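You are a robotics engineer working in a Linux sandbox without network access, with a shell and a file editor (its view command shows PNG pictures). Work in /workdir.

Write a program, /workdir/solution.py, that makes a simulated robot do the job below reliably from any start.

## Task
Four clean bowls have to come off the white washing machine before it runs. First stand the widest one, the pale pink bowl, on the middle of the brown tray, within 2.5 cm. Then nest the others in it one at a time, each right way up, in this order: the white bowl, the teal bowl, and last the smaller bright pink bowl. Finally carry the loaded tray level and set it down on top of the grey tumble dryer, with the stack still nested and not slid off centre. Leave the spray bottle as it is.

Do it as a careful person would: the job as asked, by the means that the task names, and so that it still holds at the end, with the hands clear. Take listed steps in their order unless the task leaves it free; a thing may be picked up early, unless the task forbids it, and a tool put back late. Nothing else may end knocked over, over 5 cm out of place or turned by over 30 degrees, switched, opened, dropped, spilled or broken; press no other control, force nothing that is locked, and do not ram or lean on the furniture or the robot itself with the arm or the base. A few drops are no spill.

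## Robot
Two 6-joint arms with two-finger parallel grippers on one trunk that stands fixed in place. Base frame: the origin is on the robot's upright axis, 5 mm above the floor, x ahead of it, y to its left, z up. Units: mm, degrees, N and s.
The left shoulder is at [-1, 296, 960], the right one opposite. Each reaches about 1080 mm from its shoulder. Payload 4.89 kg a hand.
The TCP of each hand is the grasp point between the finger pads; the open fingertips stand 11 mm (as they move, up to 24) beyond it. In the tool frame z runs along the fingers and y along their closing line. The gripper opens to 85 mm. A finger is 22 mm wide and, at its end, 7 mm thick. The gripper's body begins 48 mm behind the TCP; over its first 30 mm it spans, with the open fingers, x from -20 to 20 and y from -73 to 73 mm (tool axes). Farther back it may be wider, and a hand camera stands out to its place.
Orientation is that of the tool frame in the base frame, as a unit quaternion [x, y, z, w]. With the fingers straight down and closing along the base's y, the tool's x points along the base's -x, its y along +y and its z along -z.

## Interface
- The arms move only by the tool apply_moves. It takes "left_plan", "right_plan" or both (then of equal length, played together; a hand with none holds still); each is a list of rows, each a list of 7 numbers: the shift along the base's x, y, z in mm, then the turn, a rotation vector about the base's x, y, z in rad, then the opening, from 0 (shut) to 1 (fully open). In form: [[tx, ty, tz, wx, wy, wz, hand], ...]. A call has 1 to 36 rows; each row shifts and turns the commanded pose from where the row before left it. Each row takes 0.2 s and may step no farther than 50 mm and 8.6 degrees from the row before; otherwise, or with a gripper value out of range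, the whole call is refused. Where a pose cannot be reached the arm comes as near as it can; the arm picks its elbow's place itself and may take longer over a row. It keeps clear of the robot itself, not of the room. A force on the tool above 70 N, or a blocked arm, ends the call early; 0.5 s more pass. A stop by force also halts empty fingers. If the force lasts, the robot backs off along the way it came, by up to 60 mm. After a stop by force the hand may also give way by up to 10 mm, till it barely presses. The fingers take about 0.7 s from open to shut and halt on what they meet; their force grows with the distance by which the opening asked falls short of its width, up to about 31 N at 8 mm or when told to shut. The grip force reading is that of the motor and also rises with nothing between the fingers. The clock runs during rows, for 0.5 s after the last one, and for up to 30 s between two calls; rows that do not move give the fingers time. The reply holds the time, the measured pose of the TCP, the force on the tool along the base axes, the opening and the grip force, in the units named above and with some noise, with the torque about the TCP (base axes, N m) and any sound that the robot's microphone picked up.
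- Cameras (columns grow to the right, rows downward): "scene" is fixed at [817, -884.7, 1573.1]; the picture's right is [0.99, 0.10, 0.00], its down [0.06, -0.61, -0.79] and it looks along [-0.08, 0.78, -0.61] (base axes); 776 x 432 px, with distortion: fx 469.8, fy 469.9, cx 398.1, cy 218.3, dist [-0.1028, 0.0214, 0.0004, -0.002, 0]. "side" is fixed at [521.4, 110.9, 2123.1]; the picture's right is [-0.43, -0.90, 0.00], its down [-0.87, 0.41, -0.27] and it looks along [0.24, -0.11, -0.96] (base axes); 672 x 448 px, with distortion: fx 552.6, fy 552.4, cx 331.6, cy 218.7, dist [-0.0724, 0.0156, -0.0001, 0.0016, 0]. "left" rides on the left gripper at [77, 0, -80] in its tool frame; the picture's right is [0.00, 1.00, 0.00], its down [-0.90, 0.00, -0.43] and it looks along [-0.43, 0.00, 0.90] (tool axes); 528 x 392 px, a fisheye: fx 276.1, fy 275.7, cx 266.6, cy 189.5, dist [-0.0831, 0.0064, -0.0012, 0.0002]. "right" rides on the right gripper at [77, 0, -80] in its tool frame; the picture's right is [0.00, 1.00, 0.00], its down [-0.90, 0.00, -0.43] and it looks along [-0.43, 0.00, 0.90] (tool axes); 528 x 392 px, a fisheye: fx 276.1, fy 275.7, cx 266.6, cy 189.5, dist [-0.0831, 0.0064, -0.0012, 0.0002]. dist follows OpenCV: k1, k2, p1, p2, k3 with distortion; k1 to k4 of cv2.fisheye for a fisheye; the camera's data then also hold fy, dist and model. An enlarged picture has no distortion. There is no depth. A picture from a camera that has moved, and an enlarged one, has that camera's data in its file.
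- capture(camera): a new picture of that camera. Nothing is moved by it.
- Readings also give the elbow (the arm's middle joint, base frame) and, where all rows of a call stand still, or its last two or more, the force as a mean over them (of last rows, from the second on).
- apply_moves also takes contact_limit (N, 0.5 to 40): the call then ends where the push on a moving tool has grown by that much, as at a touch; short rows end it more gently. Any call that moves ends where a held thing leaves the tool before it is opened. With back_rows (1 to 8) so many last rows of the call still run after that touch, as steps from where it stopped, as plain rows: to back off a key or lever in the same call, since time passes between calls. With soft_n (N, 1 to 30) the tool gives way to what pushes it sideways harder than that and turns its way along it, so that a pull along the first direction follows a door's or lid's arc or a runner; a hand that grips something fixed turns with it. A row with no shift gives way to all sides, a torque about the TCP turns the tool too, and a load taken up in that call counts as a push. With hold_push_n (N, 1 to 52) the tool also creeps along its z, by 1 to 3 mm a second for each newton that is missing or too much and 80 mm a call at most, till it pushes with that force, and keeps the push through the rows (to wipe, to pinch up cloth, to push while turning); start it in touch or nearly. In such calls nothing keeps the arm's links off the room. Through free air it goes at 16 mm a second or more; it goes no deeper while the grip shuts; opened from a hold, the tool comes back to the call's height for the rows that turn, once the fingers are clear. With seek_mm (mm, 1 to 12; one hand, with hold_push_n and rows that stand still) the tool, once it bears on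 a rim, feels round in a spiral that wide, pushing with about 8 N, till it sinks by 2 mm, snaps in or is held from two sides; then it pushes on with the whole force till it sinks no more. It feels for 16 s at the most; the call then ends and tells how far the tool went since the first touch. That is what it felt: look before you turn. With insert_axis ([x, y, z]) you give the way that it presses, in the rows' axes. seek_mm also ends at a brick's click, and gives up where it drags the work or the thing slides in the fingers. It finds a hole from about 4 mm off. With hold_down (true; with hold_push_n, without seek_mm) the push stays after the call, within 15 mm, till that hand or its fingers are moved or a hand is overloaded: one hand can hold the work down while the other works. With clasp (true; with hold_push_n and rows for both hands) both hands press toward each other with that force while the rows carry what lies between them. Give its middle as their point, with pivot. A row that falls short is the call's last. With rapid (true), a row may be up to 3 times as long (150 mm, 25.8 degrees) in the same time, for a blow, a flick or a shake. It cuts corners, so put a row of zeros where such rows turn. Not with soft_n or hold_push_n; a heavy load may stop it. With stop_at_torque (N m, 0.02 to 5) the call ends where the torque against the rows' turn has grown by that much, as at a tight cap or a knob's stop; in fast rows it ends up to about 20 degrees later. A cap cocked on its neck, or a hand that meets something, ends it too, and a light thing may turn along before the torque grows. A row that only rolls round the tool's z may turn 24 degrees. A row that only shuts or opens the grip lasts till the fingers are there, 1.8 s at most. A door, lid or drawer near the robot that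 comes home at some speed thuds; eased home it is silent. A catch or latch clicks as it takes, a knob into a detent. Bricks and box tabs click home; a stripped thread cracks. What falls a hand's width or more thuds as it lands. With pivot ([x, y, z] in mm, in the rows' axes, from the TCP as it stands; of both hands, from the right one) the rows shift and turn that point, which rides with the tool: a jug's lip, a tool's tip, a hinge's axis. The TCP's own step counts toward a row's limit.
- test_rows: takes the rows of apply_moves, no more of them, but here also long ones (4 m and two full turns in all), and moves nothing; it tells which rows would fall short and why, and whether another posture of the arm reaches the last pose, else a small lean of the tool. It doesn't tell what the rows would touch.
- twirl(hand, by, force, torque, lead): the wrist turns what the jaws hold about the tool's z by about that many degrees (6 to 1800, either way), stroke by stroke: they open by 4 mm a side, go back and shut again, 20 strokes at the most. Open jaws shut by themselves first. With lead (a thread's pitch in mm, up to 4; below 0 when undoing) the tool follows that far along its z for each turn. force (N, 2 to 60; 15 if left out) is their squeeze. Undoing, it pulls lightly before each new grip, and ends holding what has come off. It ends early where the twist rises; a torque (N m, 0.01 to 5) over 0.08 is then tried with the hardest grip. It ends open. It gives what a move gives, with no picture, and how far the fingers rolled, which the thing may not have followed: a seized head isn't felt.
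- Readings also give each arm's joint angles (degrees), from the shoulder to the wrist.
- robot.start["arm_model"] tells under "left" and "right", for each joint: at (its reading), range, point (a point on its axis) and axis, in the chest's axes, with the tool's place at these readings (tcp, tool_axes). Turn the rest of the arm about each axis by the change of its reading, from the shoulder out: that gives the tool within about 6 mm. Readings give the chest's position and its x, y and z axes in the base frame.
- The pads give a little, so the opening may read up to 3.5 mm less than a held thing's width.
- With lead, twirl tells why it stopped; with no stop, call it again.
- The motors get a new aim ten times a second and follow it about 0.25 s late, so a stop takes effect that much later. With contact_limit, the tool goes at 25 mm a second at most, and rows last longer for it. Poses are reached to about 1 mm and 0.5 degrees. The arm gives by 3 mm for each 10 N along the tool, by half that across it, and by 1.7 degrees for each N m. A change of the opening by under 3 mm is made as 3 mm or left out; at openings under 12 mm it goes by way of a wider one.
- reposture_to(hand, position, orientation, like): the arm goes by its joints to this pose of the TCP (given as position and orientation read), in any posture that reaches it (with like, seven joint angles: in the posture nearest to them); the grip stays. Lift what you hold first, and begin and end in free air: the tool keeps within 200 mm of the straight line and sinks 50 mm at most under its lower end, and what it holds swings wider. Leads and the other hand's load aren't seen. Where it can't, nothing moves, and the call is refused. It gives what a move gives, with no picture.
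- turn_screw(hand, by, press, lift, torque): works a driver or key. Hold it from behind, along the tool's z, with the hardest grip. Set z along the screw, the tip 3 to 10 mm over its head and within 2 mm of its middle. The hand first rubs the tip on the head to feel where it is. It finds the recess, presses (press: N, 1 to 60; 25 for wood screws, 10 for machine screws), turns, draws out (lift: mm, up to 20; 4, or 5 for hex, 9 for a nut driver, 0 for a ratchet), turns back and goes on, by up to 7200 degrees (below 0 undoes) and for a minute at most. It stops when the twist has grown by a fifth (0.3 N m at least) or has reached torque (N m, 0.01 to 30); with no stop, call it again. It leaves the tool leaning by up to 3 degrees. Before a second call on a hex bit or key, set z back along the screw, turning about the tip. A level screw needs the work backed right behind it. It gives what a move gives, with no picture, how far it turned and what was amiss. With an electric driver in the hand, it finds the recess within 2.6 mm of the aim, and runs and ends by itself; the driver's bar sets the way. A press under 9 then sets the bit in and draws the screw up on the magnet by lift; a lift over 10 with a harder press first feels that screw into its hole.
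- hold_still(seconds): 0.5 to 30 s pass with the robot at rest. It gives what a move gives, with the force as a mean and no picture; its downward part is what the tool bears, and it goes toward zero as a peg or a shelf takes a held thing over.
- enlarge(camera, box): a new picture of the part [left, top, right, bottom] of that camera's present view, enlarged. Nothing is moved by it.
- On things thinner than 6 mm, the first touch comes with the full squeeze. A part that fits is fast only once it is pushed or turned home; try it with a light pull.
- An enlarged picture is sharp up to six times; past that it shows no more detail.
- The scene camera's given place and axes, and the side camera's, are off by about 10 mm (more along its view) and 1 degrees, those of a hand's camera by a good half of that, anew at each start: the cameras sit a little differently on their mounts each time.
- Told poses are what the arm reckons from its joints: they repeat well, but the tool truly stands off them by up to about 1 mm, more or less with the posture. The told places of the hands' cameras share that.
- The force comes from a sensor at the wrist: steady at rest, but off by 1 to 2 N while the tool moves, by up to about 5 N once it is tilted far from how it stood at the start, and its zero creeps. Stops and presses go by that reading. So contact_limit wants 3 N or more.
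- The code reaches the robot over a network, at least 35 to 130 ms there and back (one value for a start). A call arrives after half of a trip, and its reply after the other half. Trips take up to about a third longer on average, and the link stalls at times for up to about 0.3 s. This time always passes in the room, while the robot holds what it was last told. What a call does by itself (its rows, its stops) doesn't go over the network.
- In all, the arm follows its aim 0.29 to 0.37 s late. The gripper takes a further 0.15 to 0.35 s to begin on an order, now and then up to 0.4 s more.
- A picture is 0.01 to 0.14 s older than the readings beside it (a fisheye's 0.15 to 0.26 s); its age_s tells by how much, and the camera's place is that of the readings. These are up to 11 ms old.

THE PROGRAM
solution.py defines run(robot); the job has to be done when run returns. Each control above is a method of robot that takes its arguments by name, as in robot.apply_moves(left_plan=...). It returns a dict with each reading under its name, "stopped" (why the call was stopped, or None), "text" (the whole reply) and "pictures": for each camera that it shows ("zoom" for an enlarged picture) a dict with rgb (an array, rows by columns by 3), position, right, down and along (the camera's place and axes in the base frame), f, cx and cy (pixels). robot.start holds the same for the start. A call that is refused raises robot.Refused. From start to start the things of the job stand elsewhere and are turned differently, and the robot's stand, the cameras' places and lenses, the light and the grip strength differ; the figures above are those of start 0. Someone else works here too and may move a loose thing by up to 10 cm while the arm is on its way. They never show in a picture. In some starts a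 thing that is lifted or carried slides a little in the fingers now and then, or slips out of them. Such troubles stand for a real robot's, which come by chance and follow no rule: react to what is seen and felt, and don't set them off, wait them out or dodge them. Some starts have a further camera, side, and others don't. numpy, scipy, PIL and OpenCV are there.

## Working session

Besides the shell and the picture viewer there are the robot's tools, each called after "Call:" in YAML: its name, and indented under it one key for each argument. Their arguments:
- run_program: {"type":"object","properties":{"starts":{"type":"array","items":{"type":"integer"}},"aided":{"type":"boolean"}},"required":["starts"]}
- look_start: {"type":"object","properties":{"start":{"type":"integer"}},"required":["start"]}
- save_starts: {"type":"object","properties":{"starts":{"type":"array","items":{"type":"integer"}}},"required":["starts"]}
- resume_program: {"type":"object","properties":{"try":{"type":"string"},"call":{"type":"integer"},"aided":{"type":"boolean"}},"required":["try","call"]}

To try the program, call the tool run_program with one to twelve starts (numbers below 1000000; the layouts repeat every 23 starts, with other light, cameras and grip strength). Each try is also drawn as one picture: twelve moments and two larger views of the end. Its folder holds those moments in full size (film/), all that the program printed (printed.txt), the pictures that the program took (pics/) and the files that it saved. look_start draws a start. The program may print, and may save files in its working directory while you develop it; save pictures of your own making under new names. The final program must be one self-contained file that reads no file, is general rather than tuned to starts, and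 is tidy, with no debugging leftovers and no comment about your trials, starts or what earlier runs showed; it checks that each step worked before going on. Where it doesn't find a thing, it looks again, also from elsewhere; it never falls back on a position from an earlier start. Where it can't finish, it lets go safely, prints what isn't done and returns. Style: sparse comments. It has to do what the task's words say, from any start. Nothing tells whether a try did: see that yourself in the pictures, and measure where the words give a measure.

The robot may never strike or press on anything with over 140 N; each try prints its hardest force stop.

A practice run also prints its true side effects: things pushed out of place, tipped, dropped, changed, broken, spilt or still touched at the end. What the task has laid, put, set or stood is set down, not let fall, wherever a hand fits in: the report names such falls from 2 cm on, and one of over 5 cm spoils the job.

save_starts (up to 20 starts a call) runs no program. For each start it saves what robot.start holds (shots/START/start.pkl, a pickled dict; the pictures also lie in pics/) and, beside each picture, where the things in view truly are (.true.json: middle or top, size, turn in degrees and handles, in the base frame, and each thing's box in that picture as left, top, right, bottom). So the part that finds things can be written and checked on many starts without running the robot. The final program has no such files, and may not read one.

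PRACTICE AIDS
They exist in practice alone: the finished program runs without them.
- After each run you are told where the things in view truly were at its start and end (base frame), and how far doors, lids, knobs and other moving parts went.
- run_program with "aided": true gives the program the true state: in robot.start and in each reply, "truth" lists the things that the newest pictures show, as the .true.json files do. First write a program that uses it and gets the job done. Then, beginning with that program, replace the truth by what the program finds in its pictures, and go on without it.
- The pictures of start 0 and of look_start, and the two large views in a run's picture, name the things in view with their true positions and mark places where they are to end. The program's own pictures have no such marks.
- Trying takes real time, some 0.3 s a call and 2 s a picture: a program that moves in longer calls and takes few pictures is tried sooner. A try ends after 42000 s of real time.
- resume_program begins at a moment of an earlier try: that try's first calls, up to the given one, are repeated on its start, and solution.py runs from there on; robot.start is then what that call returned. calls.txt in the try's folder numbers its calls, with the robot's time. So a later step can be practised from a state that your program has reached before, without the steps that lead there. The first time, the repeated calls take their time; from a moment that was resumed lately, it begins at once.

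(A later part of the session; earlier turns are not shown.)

```bash
cd /workdir && cat build.sh && cat src/1_geometry.py src/2_arm.py
```

```text
cd /workdir; cat src/[0-9]_*.py > core.py; if [ -n "$1" ]; then cat core.py "$@" > solution.py; else cp core.py solution.py; fi
"""Nest four bowls on a tray and carry the tray to the tumble dryer with both hands.

Lengths are in mm, angles in radians, poses 4 x 4 matrices in the base frame.
"""

from copy import copy
from dataclasses import dataclass
from itertools import product

import cv2
import numpy as np
from scipy.sparse.csgraph import dijkstra
from scipy.spatial.distance import cdist
from scipy.spatial.transform import Rotation

DEG = np.pi / 180
UP = np.array([0.0, 0.0, 1.0])
HANDS = ("left", "right")
OTHER = {"left": "right", "right": "left"}
RNG = np.random.default_rng(0)

# Furniture as (low corner, high corner) in the room frame, which is found in the pictures:
# origin in the middle of the dryer's top, x toward the wall, y to the left.
DRYER = np.array([[-293.0, -298.0, -850.0], [280.0, 298.0, 0.0]])
WASHER = np.array([[-272.0, -934.0, -850.0], [272.0, -338.0, 0.0]])
SHELF = np.array([[10.0, -932.0, 425.0], [312.0, 297.0, 450.0]])
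FURNITURE = np.array([
    [[-295, -936, -850], [312, 300, 0]],      # both machines
    [[-370, -936, -850], [0, 300, -45]],      # their controls and doors
    [[5, -940, 422], [312, 305, 700]],        # the shelf with its things
    [[285, -2000, -850], [900, 2000, 1500]],  # the wall with its fittings
    [[-20, 310, 100], [312, 900, 700]],       # the safe beside the shelf
], float)

BOTTLE_HEIGHT = 285.0
TRAY_HALF = np.array([130.0, 80.0])
TRAY_HEIGHT, TRAY_FLOOR, TRAY_WALL = 22.0, 4.0, 3.0

# Tints are the logs of red/green, of blue/green and of green, against the washer's white.
TRAY_TINT, DRYER_TINT = (0.30, -0.22, -1.0), (0.0, 0.0, -0.43)
SHELF_TINT, FLOOR_TINT = (0.20, -0.32, -0.27), (0.19, -0.26, -0.74)


@dataclass(frozen=True)
class Bowl:
    """A bowl's pose is the middle of its rim, with z out of its mouth."""

    name: str
    radius: float
    height: float
    wall: float
    flare: float  # lean of the wall from upright
    depth: float  # how far the fingers may reach down the wall and still let it nest
    rise: float   # height of its rim, once in place, over the pose of what it stands in
    tint: tuple


BOWLS = (
    Bowl("pale pink bowl", 70.0, 56.5, 4.3, 20 * DEG, 18.0, 60.5, (0.23, -0.05, -0.30)),
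    Bowl("white bowl", 55.0, 51.0, 6.1, 18 * DEG, 13.0, 1.5, (0.01, -0.01, 0.0)),
    Bowl("teal bowl", 55.0, 51.0, 5.5, 18 * DEG, 13.0, 18.0, (-0.48, -0.04, -0.47)),
    Bowl("bright pink bowl", 55.0, 51.0, 5.5, 18 * DEG, 13.0, 16.0, (0.34, 0.10, -0.36)),
)


class Unfinished(Exception):
    """The job cannot be carried on."""


# ---------------------------------------------------------------- geometry

def length(v):
    return np.linalg.norm(v, axis=-1)


def unit(v):
    return v / (length(v)[..., None] + 1e-12)


def vector(x, y, z):
    return np.stack(np.broadcast_arrays(x, y, z), axis=-1).astype(float)


def heading(angle):
    return vector(np.cos(angle), np.sin(angle), 0.0)


def bearing(v):
    return np.arctan2(v[..., 1], v[..., 0])


def wrap(angle):
    return (angle + np.pi) % (2 * np.pi) - np.pi


def grid(*axes):
    return np.stack(np.meshgrid(*axes, indexing="ij"), axis=-1).reshape(-1, len(axes)).astype(float)


def ranked(costs):
    """Indices of the finite costs, the least first."""
    order = np.argsort(costs)
    return order[np.isfinite(costs[order])]


def pose_of(position, axes=np.eye(3)):
    position = np.asarray(position, float)
    pose = np.zeros(np.broadcast_shapes(position.shape[:-1], axes.shape[:-2]) + (4, 4))
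    pose[..., :3, :3], pose[..., :3, 3], pose[..., 3, 3] = axes, position, 1.0
    return pose


def place(pose):
    return pose[..., :3, 3]


def yaw_of(pose):
    return bearing(pose[..., :3, 0])


def tilt_of(pose):
    return np.arccos(np.clip(pose[..., 2, 2], -1, 1))


def rotation(rotvec):
    rotvec = np.asarray(rotvec, float)
    return Rotation.from_rotvec(rotvec.reshape(-1, 3)).as_matrix().reshape(rotvec.shape + (3,))


def shift(x, y, z):
    return pose_of(vector(x, y, z))


def turn(x, y, z):
    return pose_of(np.zeros(3), rotation(vector(x, y, z)))


def level_pose(state):
    """Pose from (x, y, z, yaw)."""
    state = np.asarray(state, float)
    return pose_of(state[..., :3], rotation(state[..., 3:] * UP))


def tipped_pose(state):
    """Pose from (x, y, z) and a turn about a level axis (about x, about y)."""
    return pose_of(state[..., :3], rotation(vector(state[..., 3], state[..., 4], 0.0)))


def tipped_state(pose):
    return np.r_[place(pose), unit(np.cross(UP, pose[:3, 2]))[:2] * tilt_of(pose)]


def inverse(pose):
    return np.linalg.inv(pose)


def apply(pose, points):
    return points @ np.swapaxes(pose[..., :3, :3], -1, -2) + place(pose)[..., None, :]


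def difference(a, b):
    """The shift and the rotation vector that lead from pose a to pose b."""
    return np.r_[place(b) - place(a), Rotation.from_matrix(b[:3, :3] @ a[:3, :3].T).as_rotvec()]


def line(a, b, count=8):
    steps = np.linspace(0, 1, count)[:, None] * difference(a, b)
    return pose_of(place(a) + steps[:, :3], rotation(steps[:, 3:]) @ a[:3, :3])


def signed_gap(excess):
    return length(np.maximum(excess, 0)) + np.minimum(excess.max(axis=-1), 0)


def box_gap(points, box):
    return signed_gap(np.maximum(box[0] - points, points - box[1]))


def find_route(start, goal, nodes, is_free, step):
    """Finely spaced states from start to goal, by way of some of the nodes, or None."""
    def between(a, b):
        return np.linspace(a, b, int(np.abs((b - a) / step).max()) + 2)[1:]

    if is_free(between(start, goal)).all():
        return [between(start, goal)]
    nodes = np.vstack([start, goal, nodes[is_free(nodes)][:160]])
    cost = cdist(nodes / step, nodes / step) + 4.0
    passed = set()
    for _ in range(900):
        parents = dijkstra(cost, indices=0, return_predecessors=True)[1]
        if parents[1] < 0:
            break
        chain = [1]
        while chain[0] != 0:
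            chain.insert(0, parents[chain[0]])
        legs = list(zip(chain, chain[1:]))
        for a, b in set(legs) - passed:
            if is_free(between(nodes[a], nodes[b])).all():
                passed.add((a, b))
            else:
                cost[a, b] = cost[b, a] = np.inf
        if passed.issuperset(legs):
            return [between(nodes[a], nodes[b]) for a, b in legs]
    return None


# ---------------------------------------------------------------- arm model

TIP = 24.2  # fingertips beyond the TCP at small openings
FULL_OPENING, TRAVEL_OPENING, RELEASE_OPENING = 85.0, 28.0, 13.0
TRUNK = np.array([[[-90, -540, 0], [175, 540, 805]], [[-110, -70, 0], [30, 70, 1900]]], float)


def gripper_balls(opening):
    """Balls (x, y, z, radius) in the tool frame that cover the fingers and their links."""
    half, back = opening / 2, 13 * (opening / FULL_OPENING) ** 3
    one = np.array([[5, half + 3, 18 - back, 6], [-5, half + 3, 18 - back, 6],
                    [0, half + 4, 2 - back, 12], [0, half + 17, -22 - back, 17],
                    [0, 0.7 * half + 34, -42 - back, 15], [0, 0.2 * half + 51, -64 - back, 15]])
    return np.vstack([one, one * [1, -1, 1, 1]])


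class Arm:
    """Kinematics of one arm with its elbow up.

    A posture is the heading of the arm's plane, the upper arm's lean from upright, the elbow's
    bend, the wrist link's lean from upright, and the last two joints.
    """

    UPPER, FORE, OFFSET, WRIST, TOOL = 425.0, 392.0, 134.0, 100.0, 242.0
    PALM = np.array([[0, 0, -72, 32], [0, 0, -105, 40], [0, 0, -150, 42], [0, 0, -195, 42],
                     [0, 0, -240, 46], [0, 0, -265, 46], [80, 0, -92, 28], [50, 0, -125, 22]], float)
    NEAR_BODY, HAND = slice(0, 19), slice(-16, None)

    def __init__(self, hand, start):
        self.base = np.add(start["arm_model"][hand]["point"][0], start["chest position"])
        self.inward = 1.0 if hand == "right" else -1.0

    def solve(self, pose):
        x, z = pose[..., :3, 0], pose[..., :3, 2]
        wrist = place(pose) - self.TOOL * z - self.base
        swing = np.arcsin(np.minimum(self.OFFSET / length(wrist[..., :2]), 1))
        plane = bearing(wrist) - self.inward * swing
        ahead, left = heading(plane), heading(plane + np.pi / 2)
        link = unit(np.cross(z, left))
        end = wrist - self.WRIST * link
        out, up = (end * ahead).sum(-1), end[..., 2]
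        cosine = (out ** 2 + up ** 2 - self.UPPER ** 2 - self.FORE ** 2) / (2 * self.UPPER * self.FORE)
        bend = np.arccos(np.clip(cosine, -1, 1)) * (swing < 1.0)
        lean = np.arctan2(out, up) - np.arctan2(self.FORE * np.sin(bend), self.UPPER + self.FORE * np.cos(bend))
        nod = np.arctan2((link * ahead).sum(-1), link[..., 2])
        sway = np.arccos(np.clip(self.inward * (z * left).sum(-1), -1, 1))
        roll = np.arctan2(-(x * np.cross(z, link)).sum(-1), -(x * link).sum(-1))
        return np.stack([plane, lean, bend, nod, sway, roll], axis=-1)

    @staticmethod
    def slack(posture):
        """Angle left before the nearest joint limit or singular posture; negative if past it."""
        plane, lean, bend, nod, sway, roll = np.moveaxis(posture / DEG, -1, 0)
        wrist = lean + bend + 90 - nod
        return DEG * np.min([160 - abs(plane), lean + 40, 108 - lean, bend - 12, 156 - bend, wrist + 55,
                             265 - wrist, 68 - abs(sway - 90), 168 - abs(roll)], axis=0)

    def skeleton(self, posture):
        plane, lean, bend, nod, sway, roll = np.moveaxis(posture[..., None], -2, 0)
        ahead, left = heading(plane[..., 0]), heading(plane[..., 0] + np.pi / 2)
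        side = self.inward * left
        elbow = self.base + self.UPPER * (np.sin(lean) * ahead + np.cos(lean) * UP)
        end = elbow + self.FORE * (np.sin(lean + bend) * ahead + np.cos(lean + bend) * UP)
        link = np.sin(nod) * ahead + np.cos(nod) * UP
        z = np.cos(sway) * side + np.sin(sway) * np.cross(left, link)
        x = -np.cos(roll) * link - np.sin(roll) * np.cross(z, link)
        tcp = end + self.OFFSET * side + self.WRIST * link + self.TOOL * z
        return elbow, end, side, link, pose_of(tcp, np.stack([x, np.cross(z, x), z], axis=-1))

    def tool(self, posture):
        return self.skeleton(posture)[-1]

    def balls(self, posture, opening=TRAVEL_OPENING):
        """Centres and radii of balls that cover the arm and its hand."""
        elbow, end, side, link, tool = self.skeleton(posture)
        wrist = end + self.OFFSET * side
        parts = [(self.base + 0 * side, 75), (self.base + 140 * side, 75)]
        parts += [(self.base + k / 7 * (elbow - self.base) + 138 * side, 54) for k in range(1, 7)]
        parts += [(elbow + k * side, 66) for k in (145, 75, 10)]
        parts += [(elbow + k / 9 * (end - elbow) + 7 * side, 44) for k in range(1, 9)]
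        parts += [(end + k * side, 48) for k in (-15, 35, 85)]
        parts += [(wrist + k * link, 47) for k in (-22, 15, 55)]
        hand = np.vstack([self.PALM, gripper_balls(opening)])
        centres = np.concatenate([np.stack([c for c, _ in parts], axis=-2), apply(tool, hand[:, :3])], axis=-2)
        return centres, np.r_[[r for _, r in parts], hand[:, 3]]

    def own_gap(self, balls):
        centres, radii = balls
        gap = balls_gap((centres[..., :self.NEAR_BODY.stop - 2, :], radii[:self.NEAR_BODY.stop - 2]),
                        (centres[..., self.HAND, :], radii[self.HAND]))
        for box in TRUNK:
            gap = np.minimum(gap, (box_gap(centres, box) - radii).min(axis=-1))
        return gap


def balls_gap(a, b):
    squares = (a[0] ** 2).sum(-1)[..., :, None] + (b[0] ** 2).sum(-1)[..., None, :]
    distance = np.sqrt(np.maximum(squares - 2 * a[0] @ np.swapaxes(b[0], -1, -2), 0))
    return (distance - a[1][:, None] - b[1]).min(axis=(-1, -2))
```

```bash
cd /workdir && cat src/3_vision.py
```

```text
# ---------------------------------------------------------------- vision

UNSEEN = 0.3  # edge support granted to a point that a picture cannot show
PROFILE = np.array([[1, 0], [0.88, 0.55], [0.80, 0.70], [0.68, 0.80], [0.45, 1]])  # radius, depth


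class View:
    """A picture in log colours with its camera, and a mask of what the robot leaves in sight."""

    def __init__(self, picture):
        self.lens = picture
        axes = np.column_stack([picture["right"], picture["down"], picture["along"]])
        self.pose = pose_of(picture["position"], axes)
        self.tones = {0: np.log(np.asarray(picture["rgb"], np.float32) + 10)}
        self.white = np.percentile(self.tones[0], 90, axis=(0, 1))
        self.clear = np.ones(self.tones[0].shape[:2], np.uint8)
        if picture.get("model") == "fisheye":
            lit = (cv2.GaussianBlur(self.tones[0], (0, 0), 2).max(axis=2) > np.log(20)).astype(np.uint8)
            self.clear[:] = 0
            cv2.fillConvexPoly(self.clear, cv2.convexHull(cv2.findNonZero(lit)), 1)
        self.clear = cv2.erode(self.clear, np.ones((13, 13), np.uint8), borderValue=0)

    def project(self, points):
        x, y, z = np.moveaxis((points - place(self.pose)) @ self.pose[:3, :3], -1, 0)
        k = self.lens.get("dist")
        if self.lens.get("model") == "fisheye":
            r = np.hypot(x, y) + 1e-9
            angle = np.minimum(np.arctan2(r, z), 1.6)
            scale = angle * np.polyval([*k[::-1], 1], angle ** 2) / r
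            u, v = x * scale, y * scale
        else:
            z = np.maximum(z, np.hypot(x, y) / 1.5 + 1e-6)
            u, v = x / z, y / z
            if k is not None:
                r2 = u * u + v * v
                scale = np.polyval([k[4], k[1], k[0], 1], r2) + 2 * (k[2] * v + k[3] * u)
                u, v = u * scale + k[3] * r2, v * scale + k[2] * r2
        f = self.lens["f"]
        return np.stack([f * u + self.lens["cx"], self.lens.get("fy", f) * v + self.lens["cy"]], axis=-1)

    def hide(self, points):
        outline = cv2.convexHull(np.round(self.project(points)).astype(np.int32))
        cv2.fillConvexPoly(self.clear, outline, 0)

    def hide_balls(self, centres, radii):
        shell = unit(grid(*[(-1, -0.4, 0.4, 1)] * 3))
        for centre, radius in zip(centres, radii):
            if (centre - place(self.pose)) @ self.pose[:3, 2] > radius:
                self.hide(centre + radius * shell)

    @staticmethod
    def read(image, pixels):
        flat = pixels.reshape(-1, 2).astype(np.float32)
        rows = np.pad(flat, ((0, -len(flat) % 1024), (0, 0))).reshape(-1, 1024, 2)
        values = cv2.remap(image, rows, None, cv2.INTER_LINEAR, borderMode=cv2.BORDER_REPLICATE)
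        return values.reshape((-1,) + image.shape[2:])[:len(flat)].reshape(pixels.shape[:-1] + image.shape[2:])

    def tint_at(self, pixels, blur):
        if blur not in self.tones:
            self.tones[blur] = cv2.GaussianBlur(self.tones[0], (0, 0), 0.7 * blur)
        r, g, b = np.moveaxis(self.read(self.tones[blur], pixels) - self.white, -1, 0)
        return np.stack([r - g, b - g, g], axis=-1)

    def tint(self, points, blur=1):
        pixels = self.project(points)
        return self.tint_at(pixels, blur), self.read(self.clear, pixels) > 0

    def sides(self, points, tangents, blur):
        """Tints to the left and right of a directed edge, and where it is in sight."""
        pixels = self.project(points)
        left = blur * unit(self.project(points + tangents) - pixels)[..., ::-1] * [1, -1]
        return self.tint_at(pixels + left, blur), self.tint_at(pixels - left, blur), self.read(self.clear, pixels) > 0

    def balance(self, room):
        """Take the washer's top as white."""
        pixels = self.project(apply(room, grid(*np.linspace(WASHER[0] + 25, WASHER[1] - 25, 30).T[:2], [0])))
        tones = self.read(self.tones[0], pixels)[self.read(self.clear, pixels) > 0]
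        tones = tones[(np.ptp(tones - self.white, axis=1) < 0.16) & (tones[:, 1] > self.white[1] - 0.5)]
        if len(tones) > 40:
            self.white = np.median(tones[tones[:, 1] >= np.median(tones[:, 1])], axis=0)


def likeness(tint, wanted, shade=0.5):
    """0 to 1: how well a tint passes for the wanted one, paler, deeper or shaded."""
    hue = np.array(wanted[:2])
    strength = np.clip(tint[..., :2] @ hue / (hue @ hue + 1e-9), 0.75, 1.6)
    miss = length(tint[..., :2] - strength[..., None] * hue) / (0.05 + 0.1 * length(hue))
    return np.exp(-0.5 * (miss ** 2 + ((tint[..., 2] - wanted[2]) / shade) ** 2))


def edge_strength(left, right, typical=0.12):
    contrast = length((left - right) * [1.5, 1.5, 1])
    return contrast / (contrast + typical)


def support(values, seen):
    return np.where(seen, values, UNSEEN).mean(axis=-1)


def seen_mean(values, seen):
    return (values * seen).sum(axis=-1) / np.maximum(seen.sum(axis=-1), 1)


def climb(score, start, spread, blurs, size=200):
    """Maximise score(states, blur) by the cross-entropy method, from coarse to fine."""
    mean, spread = np.array(start, float), np.array(spread, float)
    shape = np.eye(len(mean))
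    for blur in blurs:
        draws = RNG.standard_normal((size, len(mean))) @ np.linalg.cholesky(shape).T
        best = draws[np.argsort(-score(mean + draws * spread, blur))[:size // 10]]
        mean = mean + best.mean(axis=0) * spread
        shape = 0.15 * shape + 0.8 * best.T @ best / len(best)
    return mean


def best_apart(states, scores, distance, count):
    """The best states, no two of them nearer than the distance."""
    scores, chosen = scores.copy(), []
    while len(chosen) < count and np.isfinite(scores.max()):
        chosen.append(states[scores.argmax()])
        scores[length(states[:, :2] - chosen[-1][:2]) < distance] = -np.inf
    return chosen


PAD = [10.6, 6.8, 1.7, 37.4, 0.0]


def find_mount(view, tool, opening):
    """How a hand camera sits off its given pose, from where it sees the open finger pads."""
    side, thick, rubber, long, extra = PAD
    inner, tip = opening / 2 + extra, TIP - 13.2
    corners = np.array([[-side, inner, tip - 28], [-side, inner, tip], [side, inner, tip],
                        [side, inner + thick, tip], [side, inner + thick, tip - long],
                        [side, inner + rubber, tip - long], [side, inner + rubber, tip]])
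    corners = apply(inverse(view.pose) @ tool, np.stack([corners, corners * [1, -1, 1]]))
    points = np.linspace(corners[:, :-1], corners[:, 1:], 10, axis=2)[:, :, 2:-2].reshape(-1, 3)
    tangents = np.repeat(unit(np.diff(corners, axis=1)), 6, axis=1).reshape(-1, 3) @ view.pose[:3, :3].T

    def score(states, blur):
        left, right, _ = view.sides(apply(view.pose @ inverse(level_pose(states)), points), tangents, blur)
        dark = np.clip(-np.minimum(left[..., 2], right[..., 2]) / 0.3, 0, 1)
        return np.sqrt((edge_strength(left, right, 0.25) * dark).reshape(len(states), 2, -1).mean(-1).prod(-1))

    states = grid(np.arange(-14, 15), np.arange(-14, 15), np.arange(-22, 23, 2), [0])
    found = np.array([climb(score, state, [0.7, 0.7, 1.5, 0.6 * DEG], (2, 2, 1, 1, 1, 1, 1), 120)
                      for state in states[np.argsort(-score(states, 2))[:6]]])
    scores = score(found, 1)
    return level_pose(found[scores.argmax()]), scores.max()


def border(box, count=14):
    """Points and tangents anticlockwise round the top of a box."""
    (x0, y0, _), (x1, y1, z) = box
    corners = np.array([[x0, y0, z], [x1, y0, z], [x1, y1, z], [x0, y1, z], [x0, y0, z]])
    points = np.linspace(corners[:-1], corners[1:], count + 2, axis=1)[:, 1:-1]
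    return points.reshape(-1, 3), np.repeat(unit(np.diff(corners, axis=0)), count, axis=0)


def room_colours(view, rooms):
    floor = np.array([[-750, -950, -850], [-420, 300, -850]])
    total = 0.0
    for box, tint in ((WASHER, (0, 0, 0)), (DRYER, DRYER_TINT), (SHELF, SHELF_TINT), (floor, FLOOR_TINT)):
        spots = grid(*np.linspace(box[0] + 40, box[1] - 40, 5).T[:2], [box[1, 2]])
        found, seen = view.tint(apply(rooms, spots), 2)
        seen &= box is not SHELF or place(view.pose)[2] > SHELF[1, 2] - DRYER[0, 2]
        total = total + support(likeness(found, tint, 0.25), seen) / 4
    return total


def room_edges(view, rooms, blur):
    total = 0.0
    for box, tint in ((WASHER, (0, 0, 0)), (DRYER, DRYER_TINT)):
        points, tangents = border(box)
        top, beyond, seen = view.sides(apply(rooms, points), apply(rooms, tangents) - place(rooms)[..., None, :], blur)
        total = total + support(edge_strength(top, beyond) * likeness(top, tint), seen) / 2
    return total


def find_room(views):
    """The room frame, roughly, from the colours and edges of the furniture, and how well it fits."""
    def colours(states, _=None):
        return np.mean([room_colours(view, level_pose(states)) for view in views], axis=0)

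    def both(states, blur):
        return colours(states) + np.mean([room_edges(view, level_pose(states), blur) for view in views], axis=0)

    ahead, left, yaw = grid(np.arange(350, 1300, 70), np.arange(-700, 1400, 70), np.arange(-88, 89, 8) * DEG).T
    states = np.c_[ahead[:, None] * heading(yaw) + left[:, None] * heading(yaw + np.pi / 2) - DRYER[0] * UP, yaw]
    found = np.array([climb(both, state, [45, 45, 0, 5 * DEG], [8] * 5, 100)
                      for state in best_apart(states, colours(states), 130, 16)])
    state = found[np.argmax(both(found, 8))]
    for view in views:
        view.balance(level_pose(state))
    found = np.array([climb(both, state, [spread, spread, 0, spread / 500], [8] * 9 + [4] * 3)
                      for state in found[np.argsort(-both(found, 8))[:4]] for spread in (30, 90)])
    scores = both(found, 8)
    return level_pose(found[scores.argmax()]), scores.max()


def fit_room(views, room):
    def score(states, blur):
        return sum(room_edges(view, level_pose(states), blur) for view in views)

    return level_pose(climb(score, [*place(room), yaw_of(room)], [14, 14, 0, 1.5 * DEG], (8, 8, 4, 4, 4, 2, 2, 2)))


def bowl_evidence(view, bowl, poses, blur, nested=False, count=48):
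    """Edge strength on the outline and on the rim, and colour in the mouth, each with its mask."""
    angles = np.linspace(0, 2 * np.pi, count, endpoint=False)
    out, along = heading(angles), heading(angles + np.pi / 2)
    tangents = along @ np.swapaxes(poses[:, :3, :3], 1, 2)
    eye = apply(inverse(poses), place(view.pose)[None])
    # The outline is the hull of the body's rings as they appear in the plane of the rim.
    radii, depths = (PROFILE[:1 if nested else None] * [bowl.radius, bowl.height]).T
    scale = np.abs(eye[..., 2] / (eye[..., 2] + depths + 1e-6))
    rings = (1 - scale)[..., None, None] * (eye * [1, 1, 0])[:, None] + (scale * radii)[..., None, None] * out
    outermost = (rings * out).sum(-1).argmax(axis=1)
    outline = np.take_along_axis(rings, outermost[:, None, :, None], axis=1)[:, 0]
    facing = np.sign(eye[..., 2:])
    inside, beyond, seen = view.sides(apply(poses, outline), facing * tangents, blur)
    evidence = [(edge_strength(inside, beyond) * (0.6 + 0.4 * likeness(inside, bowl.tint, 1.0)), seen)]
    for radius in (bowl.radius, bowl.radius - RIM):
        inside, beyond, seen = view.sides(apply(poses, radius * out), tangents, blur)
        evidence.append((edge_strength(inside, beyond, 0.08), seen))
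    mouth, seen = view.tint(apply(poses, bowl.radius * out * np.resize([0.85, 0.6, 0.85, 0.3], count)[:, None]))
    return evidence + [(likeness(mouth, bowl.tint), seen)]


RIM = 3.5
BOWL_WEIGHTS = (1.0, 0.7, 0.25, 0.5)


def bowl_score(views, bowl, states, blur, nested=False, count=48):
    poses = tipped_pose(states)
    return sum(weight * support(*part) for view in views
               for weight, part in zip(BOWL_WEIGHTS, bowl_evidence(view, bowl, poses, blur, nested, count)))


def bowl_quality(views, bowl, pose, nested=False):
    parts = [bowl_evidence(view, bowl, pose[None], 1.5, nested) for view in views]
    values = [seen_mean(*np.concatenate(part, axis=-1))[0] for part in zip(*parts)]
    return np.r_[values, sum(part[1][1].mean() for part in parts)]


def fit_bowl(views, bowl, guess, spread, tip=0.0, nested=False):
    size = max(view.lens["f"] / length(place(guess) - place(view.pose)) for view in views) * max(spread)
    blurs = [blur for blur in (8, 8, 8, 4, 4, 4) if blur < size] + [2, 2, 2, 2, 1, 1, 1, 1]
    state = climb(lambda states, blur: bowl_score(views, bowl, states, blur, nested),
                  tipped_state(guess), [*spread, tip, tip], blurs)
    return tipped_pose(state)


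def tray_evidence(view, poses, blur, count=12):
    points, tangents = border(np.array([[*-TRAY_HALF, 0], [*TRAY_HALF, TRAY_HEIGHT]]), count)
    out = np.cross(tangents, UP)
    tangents = tangents @ np.swapaxes(poses[:, :3, :3], 1, 2)
    foot = points - TRAY_INSET[0] * out - (TRAY_HEIGHT - TRAY_INSET[1]) * UP
    sight = apply(inverse(poses), place(view.pose)[None]) - points
    wall_shows = (sight * out).sum(-1) > sight[..., 2] * TRAY_INSET[0] / TRAY_HEIGHT
    inside, beyond, seen = view.sides(apply(poses, np.where(wall_shows[..., None], foot, points)), tangents, blur)
    browner = np.maximum((inside - beyond) @ [1.0, -1.0, -0.5], 0)
    evidence = [(browner / (browner + 0.25), seen)]
    inside, beyond, seen = view.sides(apply(poses, points), tangents, blur)
    evidence.append((edge_strength(inside, beyond), seen))
    floor, seen = view.tint(apply(poses, points * [0.85, 0.8, 0.5]))
    return evidence + [(likeness(floor, TRAY_TINT), seen)]


TRAY_INSET = (1.0, 1.0)
TRAY_WEIGHTS = (1.0, 0.2, 0.3)


def tray_score(views, states, blur, count=12):
    poses = level_pose(states)
    return sum(weight * support(*part) for view in views
               for weight, part in zip(TRAY_WEIGHTS, tray_evidence(view, poses, blur, count)))


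def tray_quality(views, pose):
    parts = [tray_evidence(view, pose[None], 1.5) for view in views]
    values = [seen_mean(*np.concatenate(part, axis=-1))[0] for part in zip(*parts)]
    return np.r_[values, sum(part[0][1].mean() for part in parts)]


def fit_tray(views, guess, spread):
    state = climb(lambda states, blur: tray_score(views, states, blur),
                  [*place(guess), yaw_of(guess)], [*spread, spread[0] / 150], (8, 8, 4, 4, 4, 2, 2, 2, 1, 1, 1))
    return level_pose(state)


def search_tray(views, room):
    spots = apply(room, grid(np.arange(WASHER[0, 0], WASHER[1, 0], 18), np.arange(WASHER[0, 1], DRYER[1, 1], 18), [0]))
    brown = np.zeros(len(spots))
    for view in views:
        tint, seen = view.tint(spots[:, None] + grid(*[np.linspace(-110, 110, 9)] * 2, [10]))
        brown += (likeness(tint, TRAY_TINT) * seen).mean(axis=-1)
    states = np.array([[*spot, yaw] for spot in spots[np.argsort(-brown)[:300]] for yaw in np.arange(0, 180, 9) * DEG])
    found = [fit_tray(views, level_pose(state), (10, 10, 3))
             for state in best_apart(states, tray_score(views, states, 8, 6), 25, 4)]
    return max(found, key=lambda pose: tray_score(views, np.array([[*place(pose), yaw_of(pose)]]), 2)[0])


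def search_bowl(views, bowl, room, taken):
    """The best upright pose of a bowl on the washer, away from the places of the others."""
    spots = apply(room, grid(*[np.arange(*ends, 6) for ends in WASHER.T[:2]], [bowl.height]))
    for pose in taken:
        spots = spots[length((spots - place(pose))[:, :2]) > 80]
    states = np.pad(spots, ((0, 0), (0, 2)))
    scores = np.concatenate([bowl_score(views, bowl, part, 2, count=24) for part in np.array_split(states, 8)])
    found = [fit_bowl(views, bowl, tipped_pose(state), (4, 4, 3)) for state in best_apart(states, scores, 10, 5)]
    return max(found, key=lambda pose: bowl_score(views, bowl, tipped_state(pose)[None], 1)[0])


def bare_dryer(views, room):
    """Cells of the dryer's top, and which of them some picture shows to be bare."""
    cells = grid(*[np.arange(low + 45, high - 35, 20) for low, high in DRYER.T[:2]], [0])
    bare = np.zeros(len(cells), bool)
    for view in views:
        tint, seen = view.tint(apply(room, cells)[:, None] + grid(*[np.linspace(-16, 16, 5)] * 2, [0]))
        grey = (likeness(tint, DRYER_TINT, 0.35) > 0.4) & seen
        bare |= grey.all(axis=1) & (np.ptp(tint[..., 2], axis=1) < 0.17)
    return cells, bare
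```

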